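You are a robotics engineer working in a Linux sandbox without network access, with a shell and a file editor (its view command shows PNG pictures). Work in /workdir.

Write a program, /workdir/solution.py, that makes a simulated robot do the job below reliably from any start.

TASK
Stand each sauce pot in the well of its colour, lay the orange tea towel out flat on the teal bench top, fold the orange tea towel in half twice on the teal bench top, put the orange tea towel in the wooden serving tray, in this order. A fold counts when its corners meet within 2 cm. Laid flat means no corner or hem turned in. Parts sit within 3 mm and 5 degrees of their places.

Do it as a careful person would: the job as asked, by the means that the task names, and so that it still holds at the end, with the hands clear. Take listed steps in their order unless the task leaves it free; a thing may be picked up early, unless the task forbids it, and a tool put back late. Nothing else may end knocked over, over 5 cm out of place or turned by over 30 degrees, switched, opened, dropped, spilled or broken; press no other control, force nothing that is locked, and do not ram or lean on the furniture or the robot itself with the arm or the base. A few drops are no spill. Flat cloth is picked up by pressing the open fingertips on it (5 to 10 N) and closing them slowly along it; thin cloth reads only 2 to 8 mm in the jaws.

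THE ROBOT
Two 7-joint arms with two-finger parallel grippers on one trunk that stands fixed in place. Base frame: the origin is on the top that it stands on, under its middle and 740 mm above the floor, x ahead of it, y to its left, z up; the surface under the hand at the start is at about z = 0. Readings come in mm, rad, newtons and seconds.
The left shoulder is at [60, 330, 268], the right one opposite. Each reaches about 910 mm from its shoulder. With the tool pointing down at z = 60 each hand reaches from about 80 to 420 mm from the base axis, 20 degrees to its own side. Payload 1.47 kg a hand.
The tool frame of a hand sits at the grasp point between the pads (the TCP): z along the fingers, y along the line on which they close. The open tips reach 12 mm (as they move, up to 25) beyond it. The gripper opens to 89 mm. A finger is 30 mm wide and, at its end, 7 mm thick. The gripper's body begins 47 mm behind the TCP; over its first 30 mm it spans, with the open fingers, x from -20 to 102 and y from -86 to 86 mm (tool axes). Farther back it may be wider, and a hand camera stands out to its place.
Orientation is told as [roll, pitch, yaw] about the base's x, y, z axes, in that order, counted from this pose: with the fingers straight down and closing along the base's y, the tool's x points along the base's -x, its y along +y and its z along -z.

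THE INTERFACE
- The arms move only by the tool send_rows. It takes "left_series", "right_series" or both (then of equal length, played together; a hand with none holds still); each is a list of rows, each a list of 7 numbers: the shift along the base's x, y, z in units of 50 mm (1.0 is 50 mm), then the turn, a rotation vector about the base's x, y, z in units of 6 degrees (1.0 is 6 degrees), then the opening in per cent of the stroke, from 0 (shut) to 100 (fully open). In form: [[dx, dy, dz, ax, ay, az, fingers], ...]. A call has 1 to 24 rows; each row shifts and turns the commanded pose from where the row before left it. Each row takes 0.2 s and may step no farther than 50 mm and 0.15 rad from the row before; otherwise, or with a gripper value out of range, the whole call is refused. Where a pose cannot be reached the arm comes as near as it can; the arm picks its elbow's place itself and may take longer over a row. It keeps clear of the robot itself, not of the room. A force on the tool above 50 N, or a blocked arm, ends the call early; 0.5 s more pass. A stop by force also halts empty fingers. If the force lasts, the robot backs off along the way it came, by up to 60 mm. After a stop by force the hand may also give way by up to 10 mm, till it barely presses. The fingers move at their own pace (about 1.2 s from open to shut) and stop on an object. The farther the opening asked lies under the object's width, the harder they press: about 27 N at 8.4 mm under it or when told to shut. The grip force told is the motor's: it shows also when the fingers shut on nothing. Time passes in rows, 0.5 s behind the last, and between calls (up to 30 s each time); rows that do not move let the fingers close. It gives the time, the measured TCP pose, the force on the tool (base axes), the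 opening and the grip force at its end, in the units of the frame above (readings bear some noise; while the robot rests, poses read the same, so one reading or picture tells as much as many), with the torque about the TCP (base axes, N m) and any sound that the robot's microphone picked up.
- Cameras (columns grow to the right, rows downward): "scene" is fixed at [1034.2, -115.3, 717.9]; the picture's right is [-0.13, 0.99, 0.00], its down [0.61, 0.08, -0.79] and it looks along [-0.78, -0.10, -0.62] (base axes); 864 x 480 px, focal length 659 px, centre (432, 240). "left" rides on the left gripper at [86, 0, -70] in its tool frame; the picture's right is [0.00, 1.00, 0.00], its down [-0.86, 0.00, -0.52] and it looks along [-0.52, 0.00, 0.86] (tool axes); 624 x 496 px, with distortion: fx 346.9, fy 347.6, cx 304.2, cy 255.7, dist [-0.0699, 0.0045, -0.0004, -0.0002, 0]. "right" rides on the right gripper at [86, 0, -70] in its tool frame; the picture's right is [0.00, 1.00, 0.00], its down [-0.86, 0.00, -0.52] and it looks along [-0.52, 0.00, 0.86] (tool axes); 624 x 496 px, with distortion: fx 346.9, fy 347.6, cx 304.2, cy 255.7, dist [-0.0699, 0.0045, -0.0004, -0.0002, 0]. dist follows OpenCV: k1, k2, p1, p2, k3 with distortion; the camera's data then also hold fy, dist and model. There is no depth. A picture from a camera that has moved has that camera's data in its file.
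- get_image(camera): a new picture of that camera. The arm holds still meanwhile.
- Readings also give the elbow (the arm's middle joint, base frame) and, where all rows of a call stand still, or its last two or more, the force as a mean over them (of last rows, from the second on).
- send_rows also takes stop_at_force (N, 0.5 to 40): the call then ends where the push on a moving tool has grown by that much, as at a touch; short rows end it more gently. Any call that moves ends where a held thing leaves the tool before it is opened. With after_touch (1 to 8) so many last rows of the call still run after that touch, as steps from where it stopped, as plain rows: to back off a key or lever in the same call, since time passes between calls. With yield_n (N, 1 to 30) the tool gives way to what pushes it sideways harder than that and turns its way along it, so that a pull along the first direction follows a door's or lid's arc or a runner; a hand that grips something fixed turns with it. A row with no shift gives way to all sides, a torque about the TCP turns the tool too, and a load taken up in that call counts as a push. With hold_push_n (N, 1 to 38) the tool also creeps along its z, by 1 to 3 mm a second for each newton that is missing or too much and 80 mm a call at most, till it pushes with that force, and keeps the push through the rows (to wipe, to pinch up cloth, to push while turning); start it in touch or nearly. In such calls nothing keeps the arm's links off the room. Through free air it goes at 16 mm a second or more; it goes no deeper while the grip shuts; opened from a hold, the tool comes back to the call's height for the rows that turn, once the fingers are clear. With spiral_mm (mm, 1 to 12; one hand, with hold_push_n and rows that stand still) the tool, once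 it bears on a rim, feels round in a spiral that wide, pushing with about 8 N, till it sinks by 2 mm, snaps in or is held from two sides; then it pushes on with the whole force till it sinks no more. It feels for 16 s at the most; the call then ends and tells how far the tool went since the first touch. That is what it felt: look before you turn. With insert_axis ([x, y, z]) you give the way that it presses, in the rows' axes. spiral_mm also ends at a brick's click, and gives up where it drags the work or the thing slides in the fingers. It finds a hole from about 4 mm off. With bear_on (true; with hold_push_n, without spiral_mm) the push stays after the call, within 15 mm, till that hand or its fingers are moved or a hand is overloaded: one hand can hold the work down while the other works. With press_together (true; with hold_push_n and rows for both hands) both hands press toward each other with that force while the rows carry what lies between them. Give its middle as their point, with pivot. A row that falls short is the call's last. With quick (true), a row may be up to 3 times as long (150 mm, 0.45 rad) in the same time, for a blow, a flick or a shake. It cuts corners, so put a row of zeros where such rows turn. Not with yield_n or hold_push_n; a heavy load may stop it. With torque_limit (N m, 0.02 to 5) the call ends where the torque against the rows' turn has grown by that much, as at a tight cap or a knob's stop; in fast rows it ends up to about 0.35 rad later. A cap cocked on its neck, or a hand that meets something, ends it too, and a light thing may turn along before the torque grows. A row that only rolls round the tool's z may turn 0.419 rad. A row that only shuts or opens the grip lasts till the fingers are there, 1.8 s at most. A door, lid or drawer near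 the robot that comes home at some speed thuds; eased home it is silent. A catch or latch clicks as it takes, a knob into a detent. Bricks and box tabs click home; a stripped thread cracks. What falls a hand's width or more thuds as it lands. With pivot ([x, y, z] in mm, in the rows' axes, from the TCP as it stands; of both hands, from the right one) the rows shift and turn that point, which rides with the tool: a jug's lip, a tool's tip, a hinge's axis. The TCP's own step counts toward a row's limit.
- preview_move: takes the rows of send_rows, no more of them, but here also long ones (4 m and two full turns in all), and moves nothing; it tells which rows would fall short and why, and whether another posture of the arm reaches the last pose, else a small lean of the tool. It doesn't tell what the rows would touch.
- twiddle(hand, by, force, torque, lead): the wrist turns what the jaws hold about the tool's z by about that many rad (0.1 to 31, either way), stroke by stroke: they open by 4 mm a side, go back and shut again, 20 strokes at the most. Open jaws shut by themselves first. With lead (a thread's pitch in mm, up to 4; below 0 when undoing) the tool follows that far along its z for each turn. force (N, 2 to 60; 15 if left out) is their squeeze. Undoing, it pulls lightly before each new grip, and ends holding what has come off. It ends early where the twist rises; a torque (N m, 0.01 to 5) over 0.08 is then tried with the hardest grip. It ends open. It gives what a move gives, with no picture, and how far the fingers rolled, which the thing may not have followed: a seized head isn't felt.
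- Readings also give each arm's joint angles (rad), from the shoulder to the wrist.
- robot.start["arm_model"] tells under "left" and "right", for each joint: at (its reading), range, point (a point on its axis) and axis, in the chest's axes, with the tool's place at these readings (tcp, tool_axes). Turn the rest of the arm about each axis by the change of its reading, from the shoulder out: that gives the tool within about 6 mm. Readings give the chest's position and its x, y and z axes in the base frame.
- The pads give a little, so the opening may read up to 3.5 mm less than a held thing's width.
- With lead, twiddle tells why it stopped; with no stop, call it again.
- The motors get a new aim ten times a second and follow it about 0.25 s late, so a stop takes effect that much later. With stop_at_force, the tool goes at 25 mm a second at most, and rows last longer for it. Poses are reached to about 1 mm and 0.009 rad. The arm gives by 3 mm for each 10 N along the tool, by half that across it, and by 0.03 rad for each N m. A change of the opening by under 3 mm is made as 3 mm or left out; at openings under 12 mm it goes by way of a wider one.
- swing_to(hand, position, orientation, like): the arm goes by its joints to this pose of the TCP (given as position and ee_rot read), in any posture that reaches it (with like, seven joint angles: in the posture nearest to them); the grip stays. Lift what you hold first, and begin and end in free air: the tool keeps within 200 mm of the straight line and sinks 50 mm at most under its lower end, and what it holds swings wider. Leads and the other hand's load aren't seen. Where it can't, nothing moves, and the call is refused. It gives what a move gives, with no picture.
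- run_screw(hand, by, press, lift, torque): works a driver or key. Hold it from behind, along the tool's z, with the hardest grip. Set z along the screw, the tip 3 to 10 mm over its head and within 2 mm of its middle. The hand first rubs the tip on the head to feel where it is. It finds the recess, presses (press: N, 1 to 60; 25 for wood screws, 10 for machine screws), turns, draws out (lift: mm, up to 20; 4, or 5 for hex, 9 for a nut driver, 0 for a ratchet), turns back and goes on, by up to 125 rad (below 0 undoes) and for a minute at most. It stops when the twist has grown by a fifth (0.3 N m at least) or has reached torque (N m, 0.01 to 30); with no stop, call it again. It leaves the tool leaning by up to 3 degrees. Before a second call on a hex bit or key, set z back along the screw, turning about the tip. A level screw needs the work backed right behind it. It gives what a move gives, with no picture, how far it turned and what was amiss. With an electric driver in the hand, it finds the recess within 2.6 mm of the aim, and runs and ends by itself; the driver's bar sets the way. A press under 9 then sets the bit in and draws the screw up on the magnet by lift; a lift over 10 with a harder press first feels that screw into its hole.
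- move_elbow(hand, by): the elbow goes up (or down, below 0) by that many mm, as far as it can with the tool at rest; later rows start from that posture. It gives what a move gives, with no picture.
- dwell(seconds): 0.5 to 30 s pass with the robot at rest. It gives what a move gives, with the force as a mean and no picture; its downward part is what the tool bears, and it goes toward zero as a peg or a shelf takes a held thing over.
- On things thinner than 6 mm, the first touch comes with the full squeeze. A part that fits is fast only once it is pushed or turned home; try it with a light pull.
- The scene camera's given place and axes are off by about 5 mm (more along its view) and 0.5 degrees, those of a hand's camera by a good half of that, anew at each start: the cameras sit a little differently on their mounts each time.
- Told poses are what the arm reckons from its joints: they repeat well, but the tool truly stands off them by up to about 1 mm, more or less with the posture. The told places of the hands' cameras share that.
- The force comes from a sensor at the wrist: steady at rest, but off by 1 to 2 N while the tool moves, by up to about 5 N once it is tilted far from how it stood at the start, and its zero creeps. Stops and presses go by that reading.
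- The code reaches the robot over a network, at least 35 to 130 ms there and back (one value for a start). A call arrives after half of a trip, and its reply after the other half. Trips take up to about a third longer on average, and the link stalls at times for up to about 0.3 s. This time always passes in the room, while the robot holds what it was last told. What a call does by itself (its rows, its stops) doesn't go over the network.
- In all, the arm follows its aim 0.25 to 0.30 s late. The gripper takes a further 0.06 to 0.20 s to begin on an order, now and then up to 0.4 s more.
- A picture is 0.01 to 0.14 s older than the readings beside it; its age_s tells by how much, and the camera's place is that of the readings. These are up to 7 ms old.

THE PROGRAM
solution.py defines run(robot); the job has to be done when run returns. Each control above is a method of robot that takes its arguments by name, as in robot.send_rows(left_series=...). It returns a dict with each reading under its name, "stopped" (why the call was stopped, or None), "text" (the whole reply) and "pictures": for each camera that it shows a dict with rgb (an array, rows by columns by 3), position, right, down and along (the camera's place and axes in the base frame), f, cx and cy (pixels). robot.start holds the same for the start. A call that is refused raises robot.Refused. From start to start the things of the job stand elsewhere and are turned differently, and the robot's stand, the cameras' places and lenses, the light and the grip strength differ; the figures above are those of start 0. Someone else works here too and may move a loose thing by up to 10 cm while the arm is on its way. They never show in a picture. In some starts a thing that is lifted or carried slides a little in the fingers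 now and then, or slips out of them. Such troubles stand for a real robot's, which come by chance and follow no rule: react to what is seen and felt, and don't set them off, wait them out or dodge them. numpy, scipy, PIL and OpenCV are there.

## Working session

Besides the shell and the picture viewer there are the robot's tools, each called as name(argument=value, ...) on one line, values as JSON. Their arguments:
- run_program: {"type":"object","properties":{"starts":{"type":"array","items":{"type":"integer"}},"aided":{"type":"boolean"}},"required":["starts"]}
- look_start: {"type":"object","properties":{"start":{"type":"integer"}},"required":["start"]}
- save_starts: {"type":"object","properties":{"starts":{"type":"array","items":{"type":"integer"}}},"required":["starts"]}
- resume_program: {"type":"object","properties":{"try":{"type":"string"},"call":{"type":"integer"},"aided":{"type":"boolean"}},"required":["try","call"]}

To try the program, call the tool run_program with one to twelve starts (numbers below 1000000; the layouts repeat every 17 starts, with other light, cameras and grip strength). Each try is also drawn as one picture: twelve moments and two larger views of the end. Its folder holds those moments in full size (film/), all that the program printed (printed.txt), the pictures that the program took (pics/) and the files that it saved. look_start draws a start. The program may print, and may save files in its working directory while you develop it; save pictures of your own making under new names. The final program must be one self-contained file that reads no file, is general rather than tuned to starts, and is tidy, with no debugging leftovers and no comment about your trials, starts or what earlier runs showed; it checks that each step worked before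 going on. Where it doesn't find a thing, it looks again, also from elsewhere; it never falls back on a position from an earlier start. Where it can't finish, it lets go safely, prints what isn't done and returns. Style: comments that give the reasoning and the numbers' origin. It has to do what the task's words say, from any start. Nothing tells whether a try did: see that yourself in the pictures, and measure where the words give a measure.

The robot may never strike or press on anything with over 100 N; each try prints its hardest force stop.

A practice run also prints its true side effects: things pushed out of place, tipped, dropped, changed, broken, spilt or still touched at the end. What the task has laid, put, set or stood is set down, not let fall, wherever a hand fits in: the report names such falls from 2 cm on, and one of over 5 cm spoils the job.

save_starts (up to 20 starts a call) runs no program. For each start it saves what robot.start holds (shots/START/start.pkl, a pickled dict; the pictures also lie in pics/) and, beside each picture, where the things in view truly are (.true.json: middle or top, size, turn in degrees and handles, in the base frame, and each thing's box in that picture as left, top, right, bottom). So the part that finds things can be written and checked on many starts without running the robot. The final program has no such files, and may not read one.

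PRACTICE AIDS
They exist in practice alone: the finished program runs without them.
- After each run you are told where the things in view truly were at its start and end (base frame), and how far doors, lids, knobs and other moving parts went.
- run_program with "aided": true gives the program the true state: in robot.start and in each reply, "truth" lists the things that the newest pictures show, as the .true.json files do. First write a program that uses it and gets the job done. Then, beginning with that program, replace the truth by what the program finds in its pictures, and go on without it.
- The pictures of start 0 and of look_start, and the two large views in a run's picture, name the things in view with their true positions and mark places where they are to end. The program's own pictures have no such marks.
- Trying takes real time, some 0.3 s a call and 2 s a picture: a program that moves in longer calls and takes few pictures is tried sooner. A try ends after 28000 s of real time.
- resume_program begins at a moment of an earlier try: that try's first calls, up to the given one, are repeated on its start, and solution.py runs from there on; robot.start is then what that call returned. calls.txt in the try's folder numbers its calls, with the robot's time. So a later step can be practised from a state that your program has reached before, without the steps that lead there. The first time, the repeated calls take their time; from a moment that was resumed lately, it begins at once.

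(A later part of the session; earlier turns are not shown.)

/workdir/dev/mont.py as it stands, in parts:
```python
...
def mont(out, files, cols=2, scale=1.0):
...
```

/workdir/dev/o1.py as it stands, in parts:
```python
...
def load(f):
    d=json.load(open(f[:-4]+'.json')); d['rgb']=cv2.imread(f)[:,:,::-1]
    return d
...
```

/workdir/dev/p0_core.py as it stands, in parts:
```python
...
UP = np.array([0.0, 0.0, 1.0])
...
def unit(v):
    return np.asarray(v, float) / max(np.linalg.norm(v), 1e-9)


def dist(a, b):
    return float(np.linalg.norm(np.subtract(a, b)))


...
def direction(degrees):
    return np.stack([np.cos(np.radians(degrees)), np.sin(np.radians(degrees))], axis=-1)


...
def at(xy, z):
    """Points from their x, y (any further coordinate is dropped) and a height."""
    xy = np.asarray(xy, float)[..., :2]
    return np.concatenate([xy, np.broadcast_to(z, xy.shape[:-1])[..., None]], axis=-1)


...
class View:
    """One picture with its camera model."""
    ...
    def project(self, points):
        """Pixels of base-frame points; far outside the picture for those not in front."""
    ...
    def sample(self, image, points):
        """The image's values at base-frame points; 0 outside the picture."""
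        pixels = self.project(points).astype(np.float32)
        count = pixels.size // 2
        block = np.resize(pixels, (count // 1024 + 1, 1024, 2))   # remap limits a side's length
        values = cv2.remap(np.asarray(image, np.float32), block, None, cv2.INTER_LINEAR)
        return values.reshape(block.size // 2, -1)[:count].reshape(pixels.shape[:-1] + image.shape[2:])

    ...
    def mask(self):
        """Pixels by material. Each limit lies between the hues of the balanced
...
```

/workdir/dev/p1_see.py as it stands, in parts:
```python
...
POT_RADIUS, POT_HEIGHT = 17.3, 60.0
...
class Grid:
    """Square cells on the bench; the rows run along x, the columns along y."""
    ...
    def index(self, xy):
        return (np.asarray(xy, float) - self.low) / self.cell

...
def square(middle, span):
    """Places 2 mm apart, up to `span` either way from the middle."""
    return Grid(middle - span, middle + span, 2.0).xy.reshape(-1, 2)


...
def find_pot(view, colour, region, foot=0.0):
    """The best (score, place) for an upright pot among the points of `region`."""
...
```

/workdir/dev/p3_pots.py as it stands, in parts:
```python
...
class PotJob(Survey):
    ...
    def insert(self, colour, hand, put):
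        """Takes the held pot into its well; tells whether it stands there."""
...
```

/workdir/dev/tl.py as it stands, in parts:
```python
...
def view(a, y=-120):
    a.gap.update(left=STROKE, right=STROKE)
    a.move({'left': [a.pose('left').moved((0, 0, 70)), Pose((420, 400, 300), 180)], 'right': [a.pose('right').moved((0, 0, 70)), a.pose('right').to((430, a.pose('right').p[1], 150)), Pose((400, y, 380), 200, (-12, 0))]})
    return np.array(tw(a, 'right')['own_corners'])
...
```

View /workdir/v/a.png

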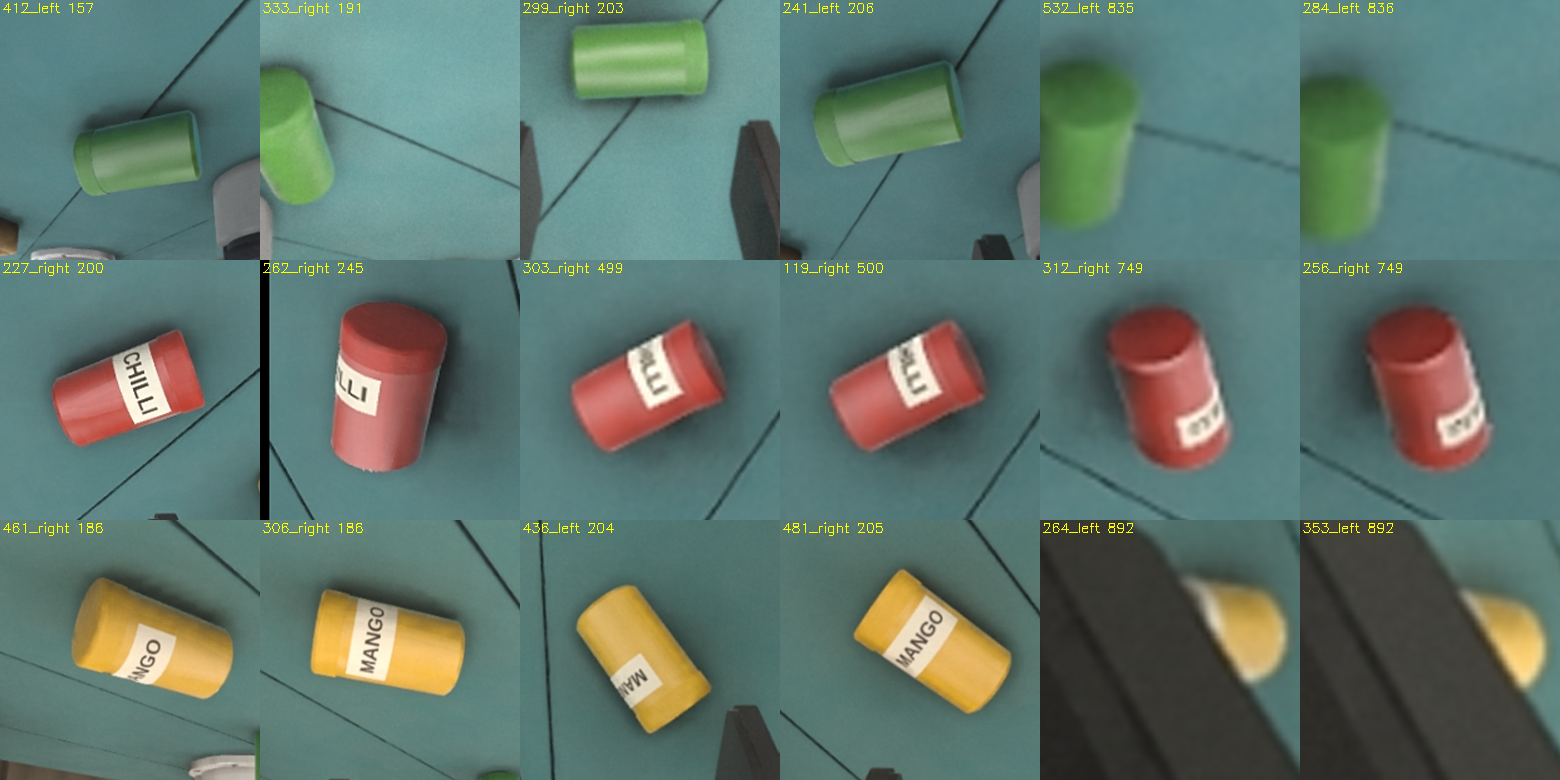

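```bash
cd /workdir; cat >> dev/p1_see.py <<'E'


def pot_shape(view, colour, near, foot, allowed):
    """For a pot that may have toppled: fits the outline of a standing and of a lying pot
    to the patch of its colour nearest to `near`, among the places that are `allowed`.
    Returns its place and, if it lies, the direction of its lid; None if neither fits."""
    z, grid = foot + POT_RADIUS, Grid(near - 130, near + 130, 0.8)
    own, pale, bare = (view.sample(view.mask[m], at(grid.xy, z)) > 0.5 for m in (colour, "white", "teal"))
    own = ndimage.binary_opening(own & allowed(grid.xy), iterations=3)
    patches, count = ndimage.label(own | pale & ndimage.binary_dilation(own, iterations=14))   # the label
    patches = [grid.xy[patches == k + 1] for k in range(count)]
    patch = min((p for p in patches if len(p) > 1200), key=lambda p: dist(p.mean(axis=0), near), default=None)
    if patch is None:
        return None
    hull, eye = cv2.convexHull(patch.astype(np.float32)), view.origin
    ring = POT_RADIUS * direction(np.arange(0.0, 360.0, 15.0))

    def misfit(middle, axis, side):
        rims = np.concatenate([middle + end * axis + ring @ [side, np.cross(axis, side)]
                               for end in (-POT_HEIGHT / 2, POT_HEIGHT / 2)])
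        shape = cv2.convexHull((eye + (rims - eye) * (eye[2] - z) / (eye[2] - rims[:, 2:]))[:, :2].astype(np.float32))
        shared = cv2.intersectConvexConvex(hull, shape)[0]
        return 1 - shared / (cv2.contourArea(hull) + cv2.contourArea(shape) - shared)

    def fit(cost, start):
        return optimize.minimize(cost, start, method="Nelder-Mead",
                                 options={"initial_simplex": start + 6 * np.tri(len(start) + 1, len(start), -1)})

    middle, size, yaw = cv2.minAreaRect(hull)
    stands = fit(lambda x: misfit(at(x, foot + POT_HEIGHT / 2), UP, np.eye(3)[0]), np.array(middle))
    lies = fit(lambda x: misfit(at(x, z), at(direction(x[2]), 0), UP), np.r_[middle, yaw + 90 * (size[0] < size[1])])
    LOG("shape", colour, stands.fun, lies.fun, lies.x, seam(view, at(lies.x, z), at(direction(lies.x[2]), 0)), seam(view, at(lies.x, z), -at(direction(lies.x[2]), 0)))
    if min(stands.fun, lies.fun) > 0.2:
        return None
    if stands.fun < lies.fun:
        return stands.x, None
    return lies.x[:2], max(lies.x[2], lies.x[2] + 180, key=lambda lid: seam(view, at(lies.x, z), at(direction(lid), 0)))


def seam(view, middle, axis):
    """How sharply a pot's side changes 6 to 17 mm from its end along `axis`: the lid's
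    edge and the label's lie there, while the foot is smooth."""
    side = unit(np.cross(axis, view.origin - middle))
    band = POT_RADIUS * direction(np.arange(-50.0, 51.0, 5.0)) @ [np.cross(side, axis), side]
    colours = view.sample(view.colour, middle + np.arange(13.0, 24.0, 0.5)[:, None, None] * axis + band)
    return float(np.linalg.norm(np.diff(colours[4:] - colours[:-4], 0), axis=2).mean(axis=1).max())
E
sed -i 's/np.diff(colours\[4:\] - colours\[:-4\], 0)/colours[4:] - colours[:-4]/; s/own, pale, bare = (view.sample(view.mask\[m\], at(grid.xy, z)) > 0.5 for m in (colour, "white", "teal"))/own, pale = (view.sample(view.mask[m], at(grid.xy, z)) > 0.5 for m in (colour, "white"))/' dev/p1_see.py
cat > /tmp/lp2.py <<'E'
import sys,glob,re,pickle; sys.path.insert(0,'/workdir/dev')
import o1; from o1 import *
np.set_printoptions(precision=2,suppress=True,linewidth=200)
last=[None]
def LOG(*a): last[0]=a
o1.LOG=LOG
for run,col,c in (('017_start19','green',(144,-42)),('017_start31','red',(185,-581)),('031_start37','yellow',(218,-41)),('016_start11','green',(286,189))):
    F=sorted(glob.glob(f'/workdir/runs/{run}/pics/*.png'),key=lambda f:int(f.split('/')[-1].split('_')[0]))
    R=[]; c=np.array(c,float)
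    for f in F[len(F)//3:]:
        v=View(load(f)); p=v.project(at(c,17)); d=dist(v.origin,at(c,17))
        if 40<p[0]<584 and 40<p[1]<420 and d<330: R.append((d,f,p,v))
    R.sort(key=lambda r:r[0])
    for d,f,p,v in R[:7]:
        last[0]=None; t=time.time(); r=pot_shape(v,col,c,0,lambda xy:True)
        print(run,f[-13:],'d%d tilt%d'%(d,np.degrees(np.arccos((v.origin[2]-17)/d))),r and (r[0].round(),round(r[1] or -999)%360),last[0] and np.r_[last[0][2:4],last[0][5:]].round(3).tolist(),'%.1f'%(time.time()-t))
E
OMP_NUM_THREADS=1 python3 /tmp/lp2.py
```

```text
017_start19 /412_left.png d157 tilt57 (array([130., -27.]), 39) [0.472, 0.183, 0.081, 0.018] 0.1
017_start19 333_right.png d191 tilt51 (array([115.,  -4.]), 44) [0.381, 0.088, 0.028, 0.009] 0.1
017_start19 299_right.png d203 tilt2 (array([120., -21.]), 44) [0.444, 0.094, 0.058, 0.011] 0.1
017_start19 /241_left.png d206 tilt55 (array([155., -51.]), 30) [0.507, 0.168, 0.081, 0.013] 0.1
017_start19 /213_left.png d206 tilt14 (array([145., -44.]), 29) [0.459, 0.052, 0.059, 0.013] 0.1
017_start19 262_right.png d209 tilt7 (array([157., -49.]), 39) [0.421, 0.079, 0.052, 0.011] 0.1
017_start19 /291_left.png d209 tilt11 (array([119., -20.]), 43) [0.42, 0.093, 0.083, 0.014] 0.1
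017_start31 227_right.png d200 tilt38 None None 0.0
017_start31 262_right.png d245 tilt41 None [0.54, 0.401, 0.014, 0.137] 0.1
031_start37 461_right.png d186 tilt62 None [0.862, 0.739, 0.102, 0.102] 0.1
031_start37 306_right.png d186 tilt50 None [0.64, 0.51, 0.183, 0.057] 0.1
031_start37 /436_left.png d204 tilt12 (array([222., -38.]), 119) [0.424, 0.057, 0.255, 0.011] 0.1
031_start37 481_right.png d205 tilt26 None [0.494, 0.542, 0.049, 0.079] 0.1
031_start37 /278_left.png d205 tilt2 (array([218., -38.]), 133) [0.429, 0.075, 0.17, 0.015] 0.1
031_start37 /272_left.png d205 tilt4 (array([219., -38.]), 134) [0.429, 0.061, 0.185, 0.017] 0.1
031_start37 /275_left.png d205 tilt4 (array([218., -38.]), 134) [0.427, 0.067, 0.173, 0.013] 0.1
016_start11 /445_left.png d193 tilt52 (array([289., 191.]), 59) [0.506, 0.134, 0.05, 0.014] 0.1
016_start11 /484_left.png d194 tilt52 (array([289., 191.]), 58) [0.507, 0.137, 0.054, 0.016] 0.1
016_start11 /565_left.png d194 tilt52 (array([289., 191.]), 58) [0.505, 0.135, 0.053, 0.014] 0.1
016_start11 /465_left.png d194 tilt52 (array([288., 191.]), 58) [0.503, 0.122, 0.059, 0.014] 0.1
016_start11 /264_left.png d194 tilt52 (array([289., 190.]), 59) [0.502, 0.137, 0.053, 0.014] 0.1
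016_start11 /325_left.png d194 tilt52 (array([289., 191.]), 59) [0.506, 0.133, 0.041, 0.018] 0.1
016_start11 /284_left.png d194 tilt52 (array([286., 192.]), 49) [0.505, 0.147, 0.047, 0.018] 0.1
```

```bash
cd /workdir; python3 - <<'E'
p='dev/p1_see.py'; s=open(p).read()
old=s[s.index('    own, pale = (view.sample(view.mask[m]'):s.index('    patch = min((p for p in patches')]
new='''    own = ndimage.binary_opening((view.sample(view.mask[colour], at(grid.xy, z)) > 0.5) & allowed(grid.xy), iterations=3)
    patches, count = ndimage.label(ndimage.binary_dilation(own, iterations=14))   # bridges the label
    patches = [grid.xy[own & (patches == k + 1)] for k in range(count)]
'''
s=s.replace(old,new); open(p,'w').write(s)
E
OMP_NUM_THREADS=1 python3 /tmp/lp2.py | grep -E "start3"; grep -E "^(plan|take) green" runs/017_start19/log.txt | awk '/^plan/{t=$NF} /^take/{print t, $(NF-1), $NF}' | uniq | tr '\n' ';'; echo;  grep -E "^(plan|take) yellow" runs/031_start37/log.txt | awk '/^plan/{t=$NF} /^take/{print t, $(NF-1), $NF}' | uniq | tr '\n' ';'; echo; grep -E "^(plan|take) red" runs/017_start31/log.txt | awk '/^plan/{t=$NF} /^take/{print t, $(NF-1), $NF}' | uniq | tr '\n' ';'
```

```text
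017_start31 227_right.png d200 tilt38 (array([ 186., -580.]), 239) [0.519, 0.078, 0.017, 0.728] 0.1
017_start31 262_right.png d245 tilt41 None [0.54, 0.401, 0.014, 0.137] 0.1
031_start37 461_right.png d186 tilt62 (array([231., -41.]), 110) [0.437, 0.115, 0.059, 0.013] 0.1
031_start37 306_right.png d186 tilt50 None [0.64, 0.51, 0.183, 0.057] 0.1
031_start37 /436_left.png d204 tilt12 (array([222., -38.]), 119) [0.424, 0.057, 0.255, 0.011] 0.1
031_start37 481_right.png d205 tilt26 (array([229., -46.]), 104) [0.492, 0.028, 0.502, 0.01] 0.1
031_start37 /278_left.png d205 tilt2 (array([218., -38.]), 133) [0.429, 0.075, 0.17, 0.015] 0.1
031_start37 /272_left.png d205 tilt4 (array([219., -38.]), 134) [0.429, 0.061, 0.185, 0.017] 0.1
031_start37 /275_left.png d205 tilt4 (array([218., -38.]), 134) [0.427, 0.067, 0.173, 0.013] 0.1
86.2 {[38.0,-81.0,30.0] 0};118 {[166,-48,17] 89};154 {[145,-45,17] 89};191 {[144,-42,17] 89};218 {[144,-42,17] 89};248 {[144,-42,17] 89};286 {[155,-47,17] 89};317 {[155,-47,17] 89};354 {[119,-18,17] 89};367 {[119,-18,17] 89};408 {[116,-5,17] 89};420 {[116,-5,17] 89};449 {[116,-5,17] 89};462 {[116,-5,17] 89};492 {[123,-14,17] 89};532 {[129,-20,17] 89};562 {[129,-20,17] 89};598 {[125,-15,17] 89};631 {[125,-14,17] 89};665 {[127,-16,17] 89};696 {[126,-15,17] 89};731 {[123,-11,17] 89};765 {[124,-12,17] 89};
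57.3 {[197,-84,30] 0};90.8 {[210,-36,17] 89};101 {[210,-36,17] 89};127 {[228,-42,17] 89};164 {[228,-42,17] 89};189 {[228,-42,17] 89};229 {[231,-42,17] 89};267 {[231,-42,17] 89};278 {[231,-42,17] 89};331 {[219,-35,17] 89};347 {[219,-35,17] 89};349 {[219,-35,17] 89};378 {[218,-41,17] 89};401 {[218,-41,17] 89};452 {[218,-41,17] 89};570 {[225,-36,17] 89};608 {[229,-48,17] 89};633 {[229,-48,17] 89};642 {[229,-48,17] 89};670 {[250,-63,17] 89};680 {[250,-63,17] 89};706 {[272,-80,17] 89};715 {[272,-80,17] 89};742 {[297,-101,17] 89};
61 {[233,-545,30] 0};95.5 {[201,-570,17] 89};284 {[185,-581,17] 89};
```

```bash
cd /workdir; cat > /tmp/lp3.py <<'E'
import sys; sys.path.insert(0,'/workdir/dev')
from o1 import *
ims=[]
for f,col,c in (('017_start31/pics/262_right','red',(185,-581)),('031_start37/pics/306_right','yellow',(218,-41)),('017_start19/pics/299_right','green',(120,-21))):
    v=View(load('/workdir/runs/'+f+'.png')); g=Grid(np.array(c)-70.,np.array(c)+70.,.6)
    im=(v.sample(v.colour,at(g.xy,17)).clip(0,1)*255).astype(np.uint8)[:,:,::-1]
    m=np.stack([v.sample(v.mask[k],at(g.xy,17)) for k in ('teal','wood',col)],-1)*255
    ims+=[im.copy(),m.astype(np.uint8)]
mont('v/a.png',ims,6)
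E
python3 /tmp/lp3.py
```

```text
(no output)
```

View /workdir/v/a.png

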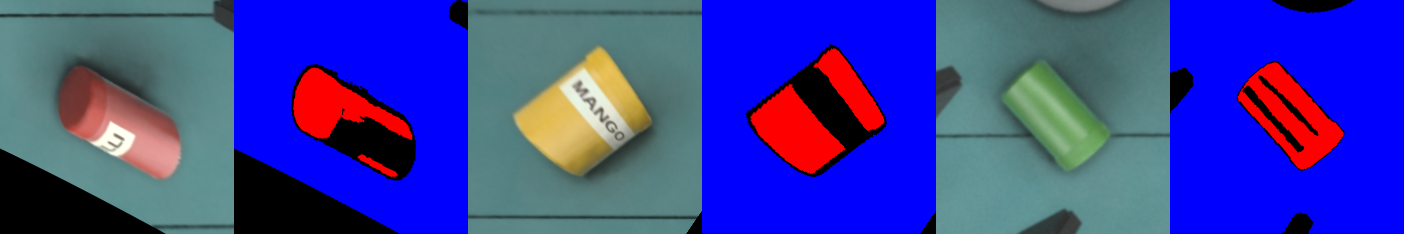

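```bash
cd /workdir; python3 - <<'E'
p='dev/p1_see.py'; s=open(p).read()
old=s[s.index('    own = ndimage.binary_opening((view.sample(view.mask[colour]'):s.index('    patch = min((p for p in patches')]
new='''    # Glare and the label hide much of its colour, so all near that counts that is no background.
    own, body = (ndimage.binary_opening((view.sample(mask, at(grid.xy, z)) > 0.5) & allowed(grid.xy), iterations=3)
                 for mask in (view.mask[colour], ~np.any([view.mask[m] for m in ("teal", "wood", "dark", "orange")], axis=0)))
    patches, count = ndimage.label((own | body) & (ndimage.distance_transform_edt(~own) < 28))
    patches = [grid.xy[patches == k + 1] for k in range(count)]
'''
s=s.replace(old,new); open(p,'w').write(s)
E
OMP_NUM_THREADS=1 python3 /tmp/lp2.py | cut -c1-120
cat > /tmp/lp4.py <<'E'
import sys,glob,re,pickle; sys.path.insert(0,'/workdir/dev')
import o1; from o1 import *
np.set_printoptions(precision=2,suppress=True,linewidth=200)
last=[None]
def LOG(*a): last[0]=a
o1.LOG=LOG
# standing pots: shape and seam, from close pictures
for run in sorted(glob.glob('/workdir/runs/031_*')):
    for l in open(run+'/log.txt'):
        if l.startswith('take white'):
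            c=np.array(json.loads(re.findall(r'\[[-0-9.,e]+\]',l)[-1]))[:2]; break
    F=sorted(glob.glob(run+'/pics/*.png'),key=lambda f:int(f.split('/')[-1].split('_')[0]))[3:28]
    for f in F:
        if 'scene' in f: continue
        v=View(load(f)); p=v.project(at(c,30)); d=dist(v.origin,at(c,30))
        if 40<p[0]<584 and 40<p[1]<420 and d<260 and find_pot(v,'white',square(c,8))[0]>.8:
            r=pot_shape(v,'white',c,0,lambda xy:True)
            print(f[-26:],'d%d tilt%d'%(d,np.degrees(np.arccos((v.origin[2]-30)/d))),r and (r[0]-c).round(),r and r[1],last[0] and np.round(last[0][2:4],2),round(seam(v,at(c,30),UP),3),round(seam(v,at(c,30),-UP),3)); break
E
OMP_NUM_THREADS=1 python3 /tmp/lp4.py
```

```text
017_start19 /412_left.png d157 tilt57 (array([129., -23.]), 39) [0.434, 0.11, 0.082, 0.008] 0.1
017_start19 333_right.png d191 tilt51 (array([114.,  -5.]), 44) [0.352, 0.042, 0.028, 0.009] 0.1
017_start19 299_right.png d203 tilt2 (array([119., -20.]), 43) [0.447, 0.03, 0.059, 0.011] 0.1
017_start19 /241_left.png d206 tilt55 (array([155., -49.]), 33) [0.491, 0.094, 0.08, 0.013] 0.1
017_start19 /213_left.png d206 tilt14 (array([144., -44.]), 29) [0.457, 0.031, 0.061, 0.013] 0.1
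017_start19 262_right.png d209 tilt7 (array([156., -49.]), 38) [0.423, 0.038, 0.051, 0.011] 0.1
017_start19 /291_left.png d209 tilt11 (array([119., -20.]), 42) [0.425, 0.042, 0.083, 0.014] 0.1
017_start31 227_right.png d200 tilt38 (array([ 185., -579.]), 239) [0.512, 0.029, 0.016, 0.729] 0.1
017_start31 262_right.png d245 tilt41 (array([ 186., -583.]), 241) [0.403, 0.075, 0.01, 0.265] 0.1
031_start37 461_right.png d186 tilt62 (array([229., -44.]), 106) [0.411, 0.031, 0.296, 0.01] 0.1
031_start37 306_right.png d186 tilt50 (array([219., -39.]), 130) [0.489, 0.042, 0.458, 0.013] 0.1
031_start37 /436_left.png d204 tilt12 (array([222., -38.]), 122) [0.423, 0.061, 0.251, 0.011] 0.1
031_start37 481_right.png d205 tilt26 (array([228., -46.]), 105) [0.488, 0.087, 0.482, 0.01] 0.1
031_start37 /278_left.png d205 tilt2 (array([218., -38.]), 133) [0.444, 0.041, 0.166, 0.015] 0.1
031_start37 /272_left.png d205 tilt4 (array([218., -38.]), 133) [0.443, 0.046, 0.176, 0.014] 0.1
031_start37 /275_left.png d205 tilt4 (array([218., -38.]), 133) [0.441, 0.043, 0.175, 0.013] 0.1
016_start11 /445_left.png d193 tilt52 (array([287., 191.]), 59) [0.499, 0.079, 0.053, 0.014] 0.1
016_start11 /484_left.png d194 tilt52 (array([288., 191.]), 59) [0.496, 0.081, 0.053, 0.016] 0.1
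016_start11 /565_left.png d194 tilt52 (array([288., 191.]), 59) [0.497, 0.084, 0.054, 0.016] 0.1
016_start11 /465_left.png d194 tilt52 (array([287., 190.]), 60) [0.495, 0.073, 0.057, 0.014] 0.1
016_start11 /264_left.png d194 tilt52 (array([288., 191.]), 58) [0.497, 0.083, 0.055, 0.013] 0.1
016_start11 /325_left.png d194 tilt52 (array([287., 190.]), 58) [0.498, 0.082, 0.039, 0.016] 0.1
016_start11 /284_left.png d194 tilt52 (array([288., 191.]), 58) [0.498, 0.085, 0.052, 0.016] 0.1
start34/pics/102_right.png d187 tilt25 [2. 4.] None [0.06 0.26] 0.016 0.069
start36/pics/101_right.png d191 tilt1 [-0. -1.] None [0.02 0.44] 0.065 0.005
start38/pics/073_right.png d188 tilt25 [1. 3.] None [0.08 0.26] 0.016 0.071
_start39/pics/097_left.png d189 tilt26 [ 2. -0.] None [0.06 0.26] 0.04 0.041
_start40/pics/026_left.png d253 tilt31 [ 0. -4.] None [0.03 0.18] 0.021 0.066
start41/pics/100_right.png d189 tilt26 [3. 2.] None [0.05 0.25] 0.106 0.054
start45/pics/038_right.png d254 tilt6 [-0.  3.] None [0.03 0.44] 0.008 0.017
_start46/pics/083_left.png d189 tilt26 [-0. -1.] None [0.06 0.26] 0.031 0.04
start47/pics/104_right.png d190 tilt26 [ 1. -0.] None [0.06 0.26] 0.013 0.053
start48/pics/079_right.png d191 tilt26 [-1.  2.] None [0.04 0.24] 0.053 0.072
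```

```bash
cd /workdir; grep -H "MOVED" runs/0*/log.txt | cut -c1-80 | uniq -c; python3 - <<'E'
import glob,re,json,numpy as np
for r in sorted(glob.glob('/workdir/runs/0*/log.txt')):
    for l in open(r):
        if l.startswith('take'):
            v=[np.array(json.loads(x)) for x in re.findall(r'\[[-0-9.,e]+\]',l)]
            if len(v)>=2 and float(l.split()[3])>.97 and np.linalg.norm(v[0][:2]-v[1][:2])>15: print(r[14:-8],l[:90].strip())
        if l.startswith('rim'):
            v=[np.array(json.loads(x)) for x in re.findall(r'\[[-0-9.,e]+\]',l)]
            if np.linalg.norm(v[0])>6: print(r[14:-8],l[:60].strip())
E
sed -n '/^TRAY/,$p' runs/031_start41/log.txt | cut -c1-260 | head -12; grep -h "^check" runs/031*/log.txt | awk '{print $3}' | sort -n | head -5 | tr '\n' ' '
```

```text
006_start0 rims right [[311.5,-143.3],[269.1,-116.9],[228.8,-90.8],[189
006_start0 rims right [[311.5,-141.0],[269.6,-113.3],[228.7,-87.7],[189
006_start0 rims right [[307.3,-140.4],[267.1,-113.0],[226.3,-87.7],[186
006_start0 rim red [-10.5,-10.5] 0 34.3
006_start11 rims left [[128.8,440.5],[132.0,487.5],[135.1,535.0],[140.2,
006_start11 rims left [[126.5,442.3],[130.3,489.2],[132.8,536.1],[137.2,
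006_start11 rims left [[124.2,438.3],[127.9,487.0],[130.6,533.0],[134.3,
006_start13 rims right [[237.9,-44.8],[188.6,-46.1],[142.3,-46.5],[96.5,
006_start13 rims right [[233.3,-46.6],[185.1,-46.2],[137.7,-46.8],[90.9,
006_start13 rims right [[233.4,-53.4],[185.0,-51.4],[138.8,-53.0],[91.8,
006_start13 rims left [[233.4,-53.5],[184.7,-52.7],[138.0,-50.9],[91.1,-
006_start13 rims left [[238.0,-53.4],[189.3,-51.6],[142.8,-50.3],[95.5,-
006_start13 rims left [[239.0,-47.3],[189.5,-48.1],[142.7,-46.2],[95.1,-
006_start15 rims left [[178.0,412.9],[223.9,428.0],[270.8,443.6],[316.5,
006_start15 rims left [[177.5,413.7],[223.1,428.8],[269.9,443.7],[315.6,
006_start15 rims left [[177.2,411.5],[223.7,426.6],[269.1,442.5],[315.2,
006_start2 rims left [[478.4,139.6],[445.9,103.1],[414.7,66.7],[383.8,3
006_start2 rims left [[479.5,144.6],[448.0,108.5],[416.6,71.2],[384.9,3
006_start2 rims left [[476.3,147.0],[443.8,111.2],[412.3,73.4],[381.7,3
006_start2 rims right [[471.5,143.0],[440.9,107.6],[409.3,71.6],[378.6,
006_start2 rims right [[474.4,145.9],[444.5,110.5],[413.2,73.1],[381.7,
006_start2 rims right [[477.8,143.8],[447.5,107.8],[418.3,70.1],[387.0,
006_start5 rims left [[359.4,226.7],[310.8,230.9],[263.9,234.6],[215.2,
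006_start5 rims left [[360.2,226.6],[311.6,231.1],[264.8,235.1],[217.6,
006_start5 rims left [[360.1,228.1],[311.4,231.9],[264.6,235.5],[216.9,
006_start5 rims right [[361.5,227.6],[313.3,232.3],[266.7,234.6],[220.8
006_start5 rims right [[359.7,229.4],[313.1,232.4],[264.8,237.5],[218.0
006_start5 rims right [[357.0,228.1],[308.7,232.7],[262.8,237.1],[214.8
016_start12 take red left 1 [219,-283] [200,-220] {[219,-283,30] 0}
016_start12 take red left 1 [226,-308] [219,-283] {[226,-308,30] 0}
017_start21 rim red [-1.7,7.1] 0.099 [1.0,0.0,0.0,0.0] drop 0 [289,162,1
017_start29 take red left 1 [170,-152] [201,-220] {[169,-149,30] 0}
031_start36 rim white [6.3,-2.3] 0.1 [0.0,1.0,0.0,0.0] drop -0.5 [389,15
031_start37 take yellow left 1 [225,-40] [216,-27] {[219,-35,17] 89}
031_start38 rim yellow [1.0,7.7] 0.1 [0.0,0.0,0.0,1.0] drop 0 [414,126,1
031_start39 take red right 1 [210,-308] [201,-254] {[211,-309,30] 0}
031_start39 take red right 1 [214,-332] [210,-308] {[214,-332,30] 0}
031_start45 take red left 1 [231,9] [217,-23] {[235,20,31] 2}
031_start45 take red left 0.981 [256,45] [231,9] {[255,46,30] 0}
031_start48 rim green [3.5,6.3] 0.0873 [0.0,0.0,0.99,0.0] drop -1.5 [282
031_start48 rim yellow [6.8,1.0] 0.1 [0.0,0.0,0.0,1.0] drop -0.5 [288,20
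TRAY left [350,-169] -180 75.8 [408,31,22] 17.3 621
  pinch ((left [351,-220,6] 180 3.2)) 633
  pic #66 right t 643 (0.236 ([351,-278] 90 [196,147]) [189,131] [193,145] [4.9,6.2,1.0,2.6] 1) {35 [[391,-282,16],[410,-183,1],[414,-182,14],[403,-230,35]] 0.26}
STATE 2 643
TRAY left [351,-179] -180 75.8 [408,31,22] 17.3 643
  pinch ((left [354,-231,4] 180 4.3)) 655
  pic #68 right t 664 (0.231 ([354,-299] 88.6 [195,146]) [182,128] [193,144] [5.3,6.9,4.8,1.7] 1) {36 [[392,-308,14],[409,-204,1],[416,-206,19],[402,-253,32]] 0.25}
STATE 2 664
TRAY left [356,-202] -181 75.8 [408,31,22] 18.3 664
  pinch ((left [357,-254,3] 179 3.6)) 676
   OFF 443 left [354,-252,101] [357,-254,108] 179 [0.0,0.0]
  pic #70 right t 685 (0.231 ([353,-321] 88.2 [196,146]) [182,130] [194,145] [6.2,3.6,4.6,2.1] 1) {35 [[394,-332,14],[414,-227,1],[421,-228,15],[404,-274,34]] 0.25}
0.614 0.872 0.884 0.886 0.889 
```

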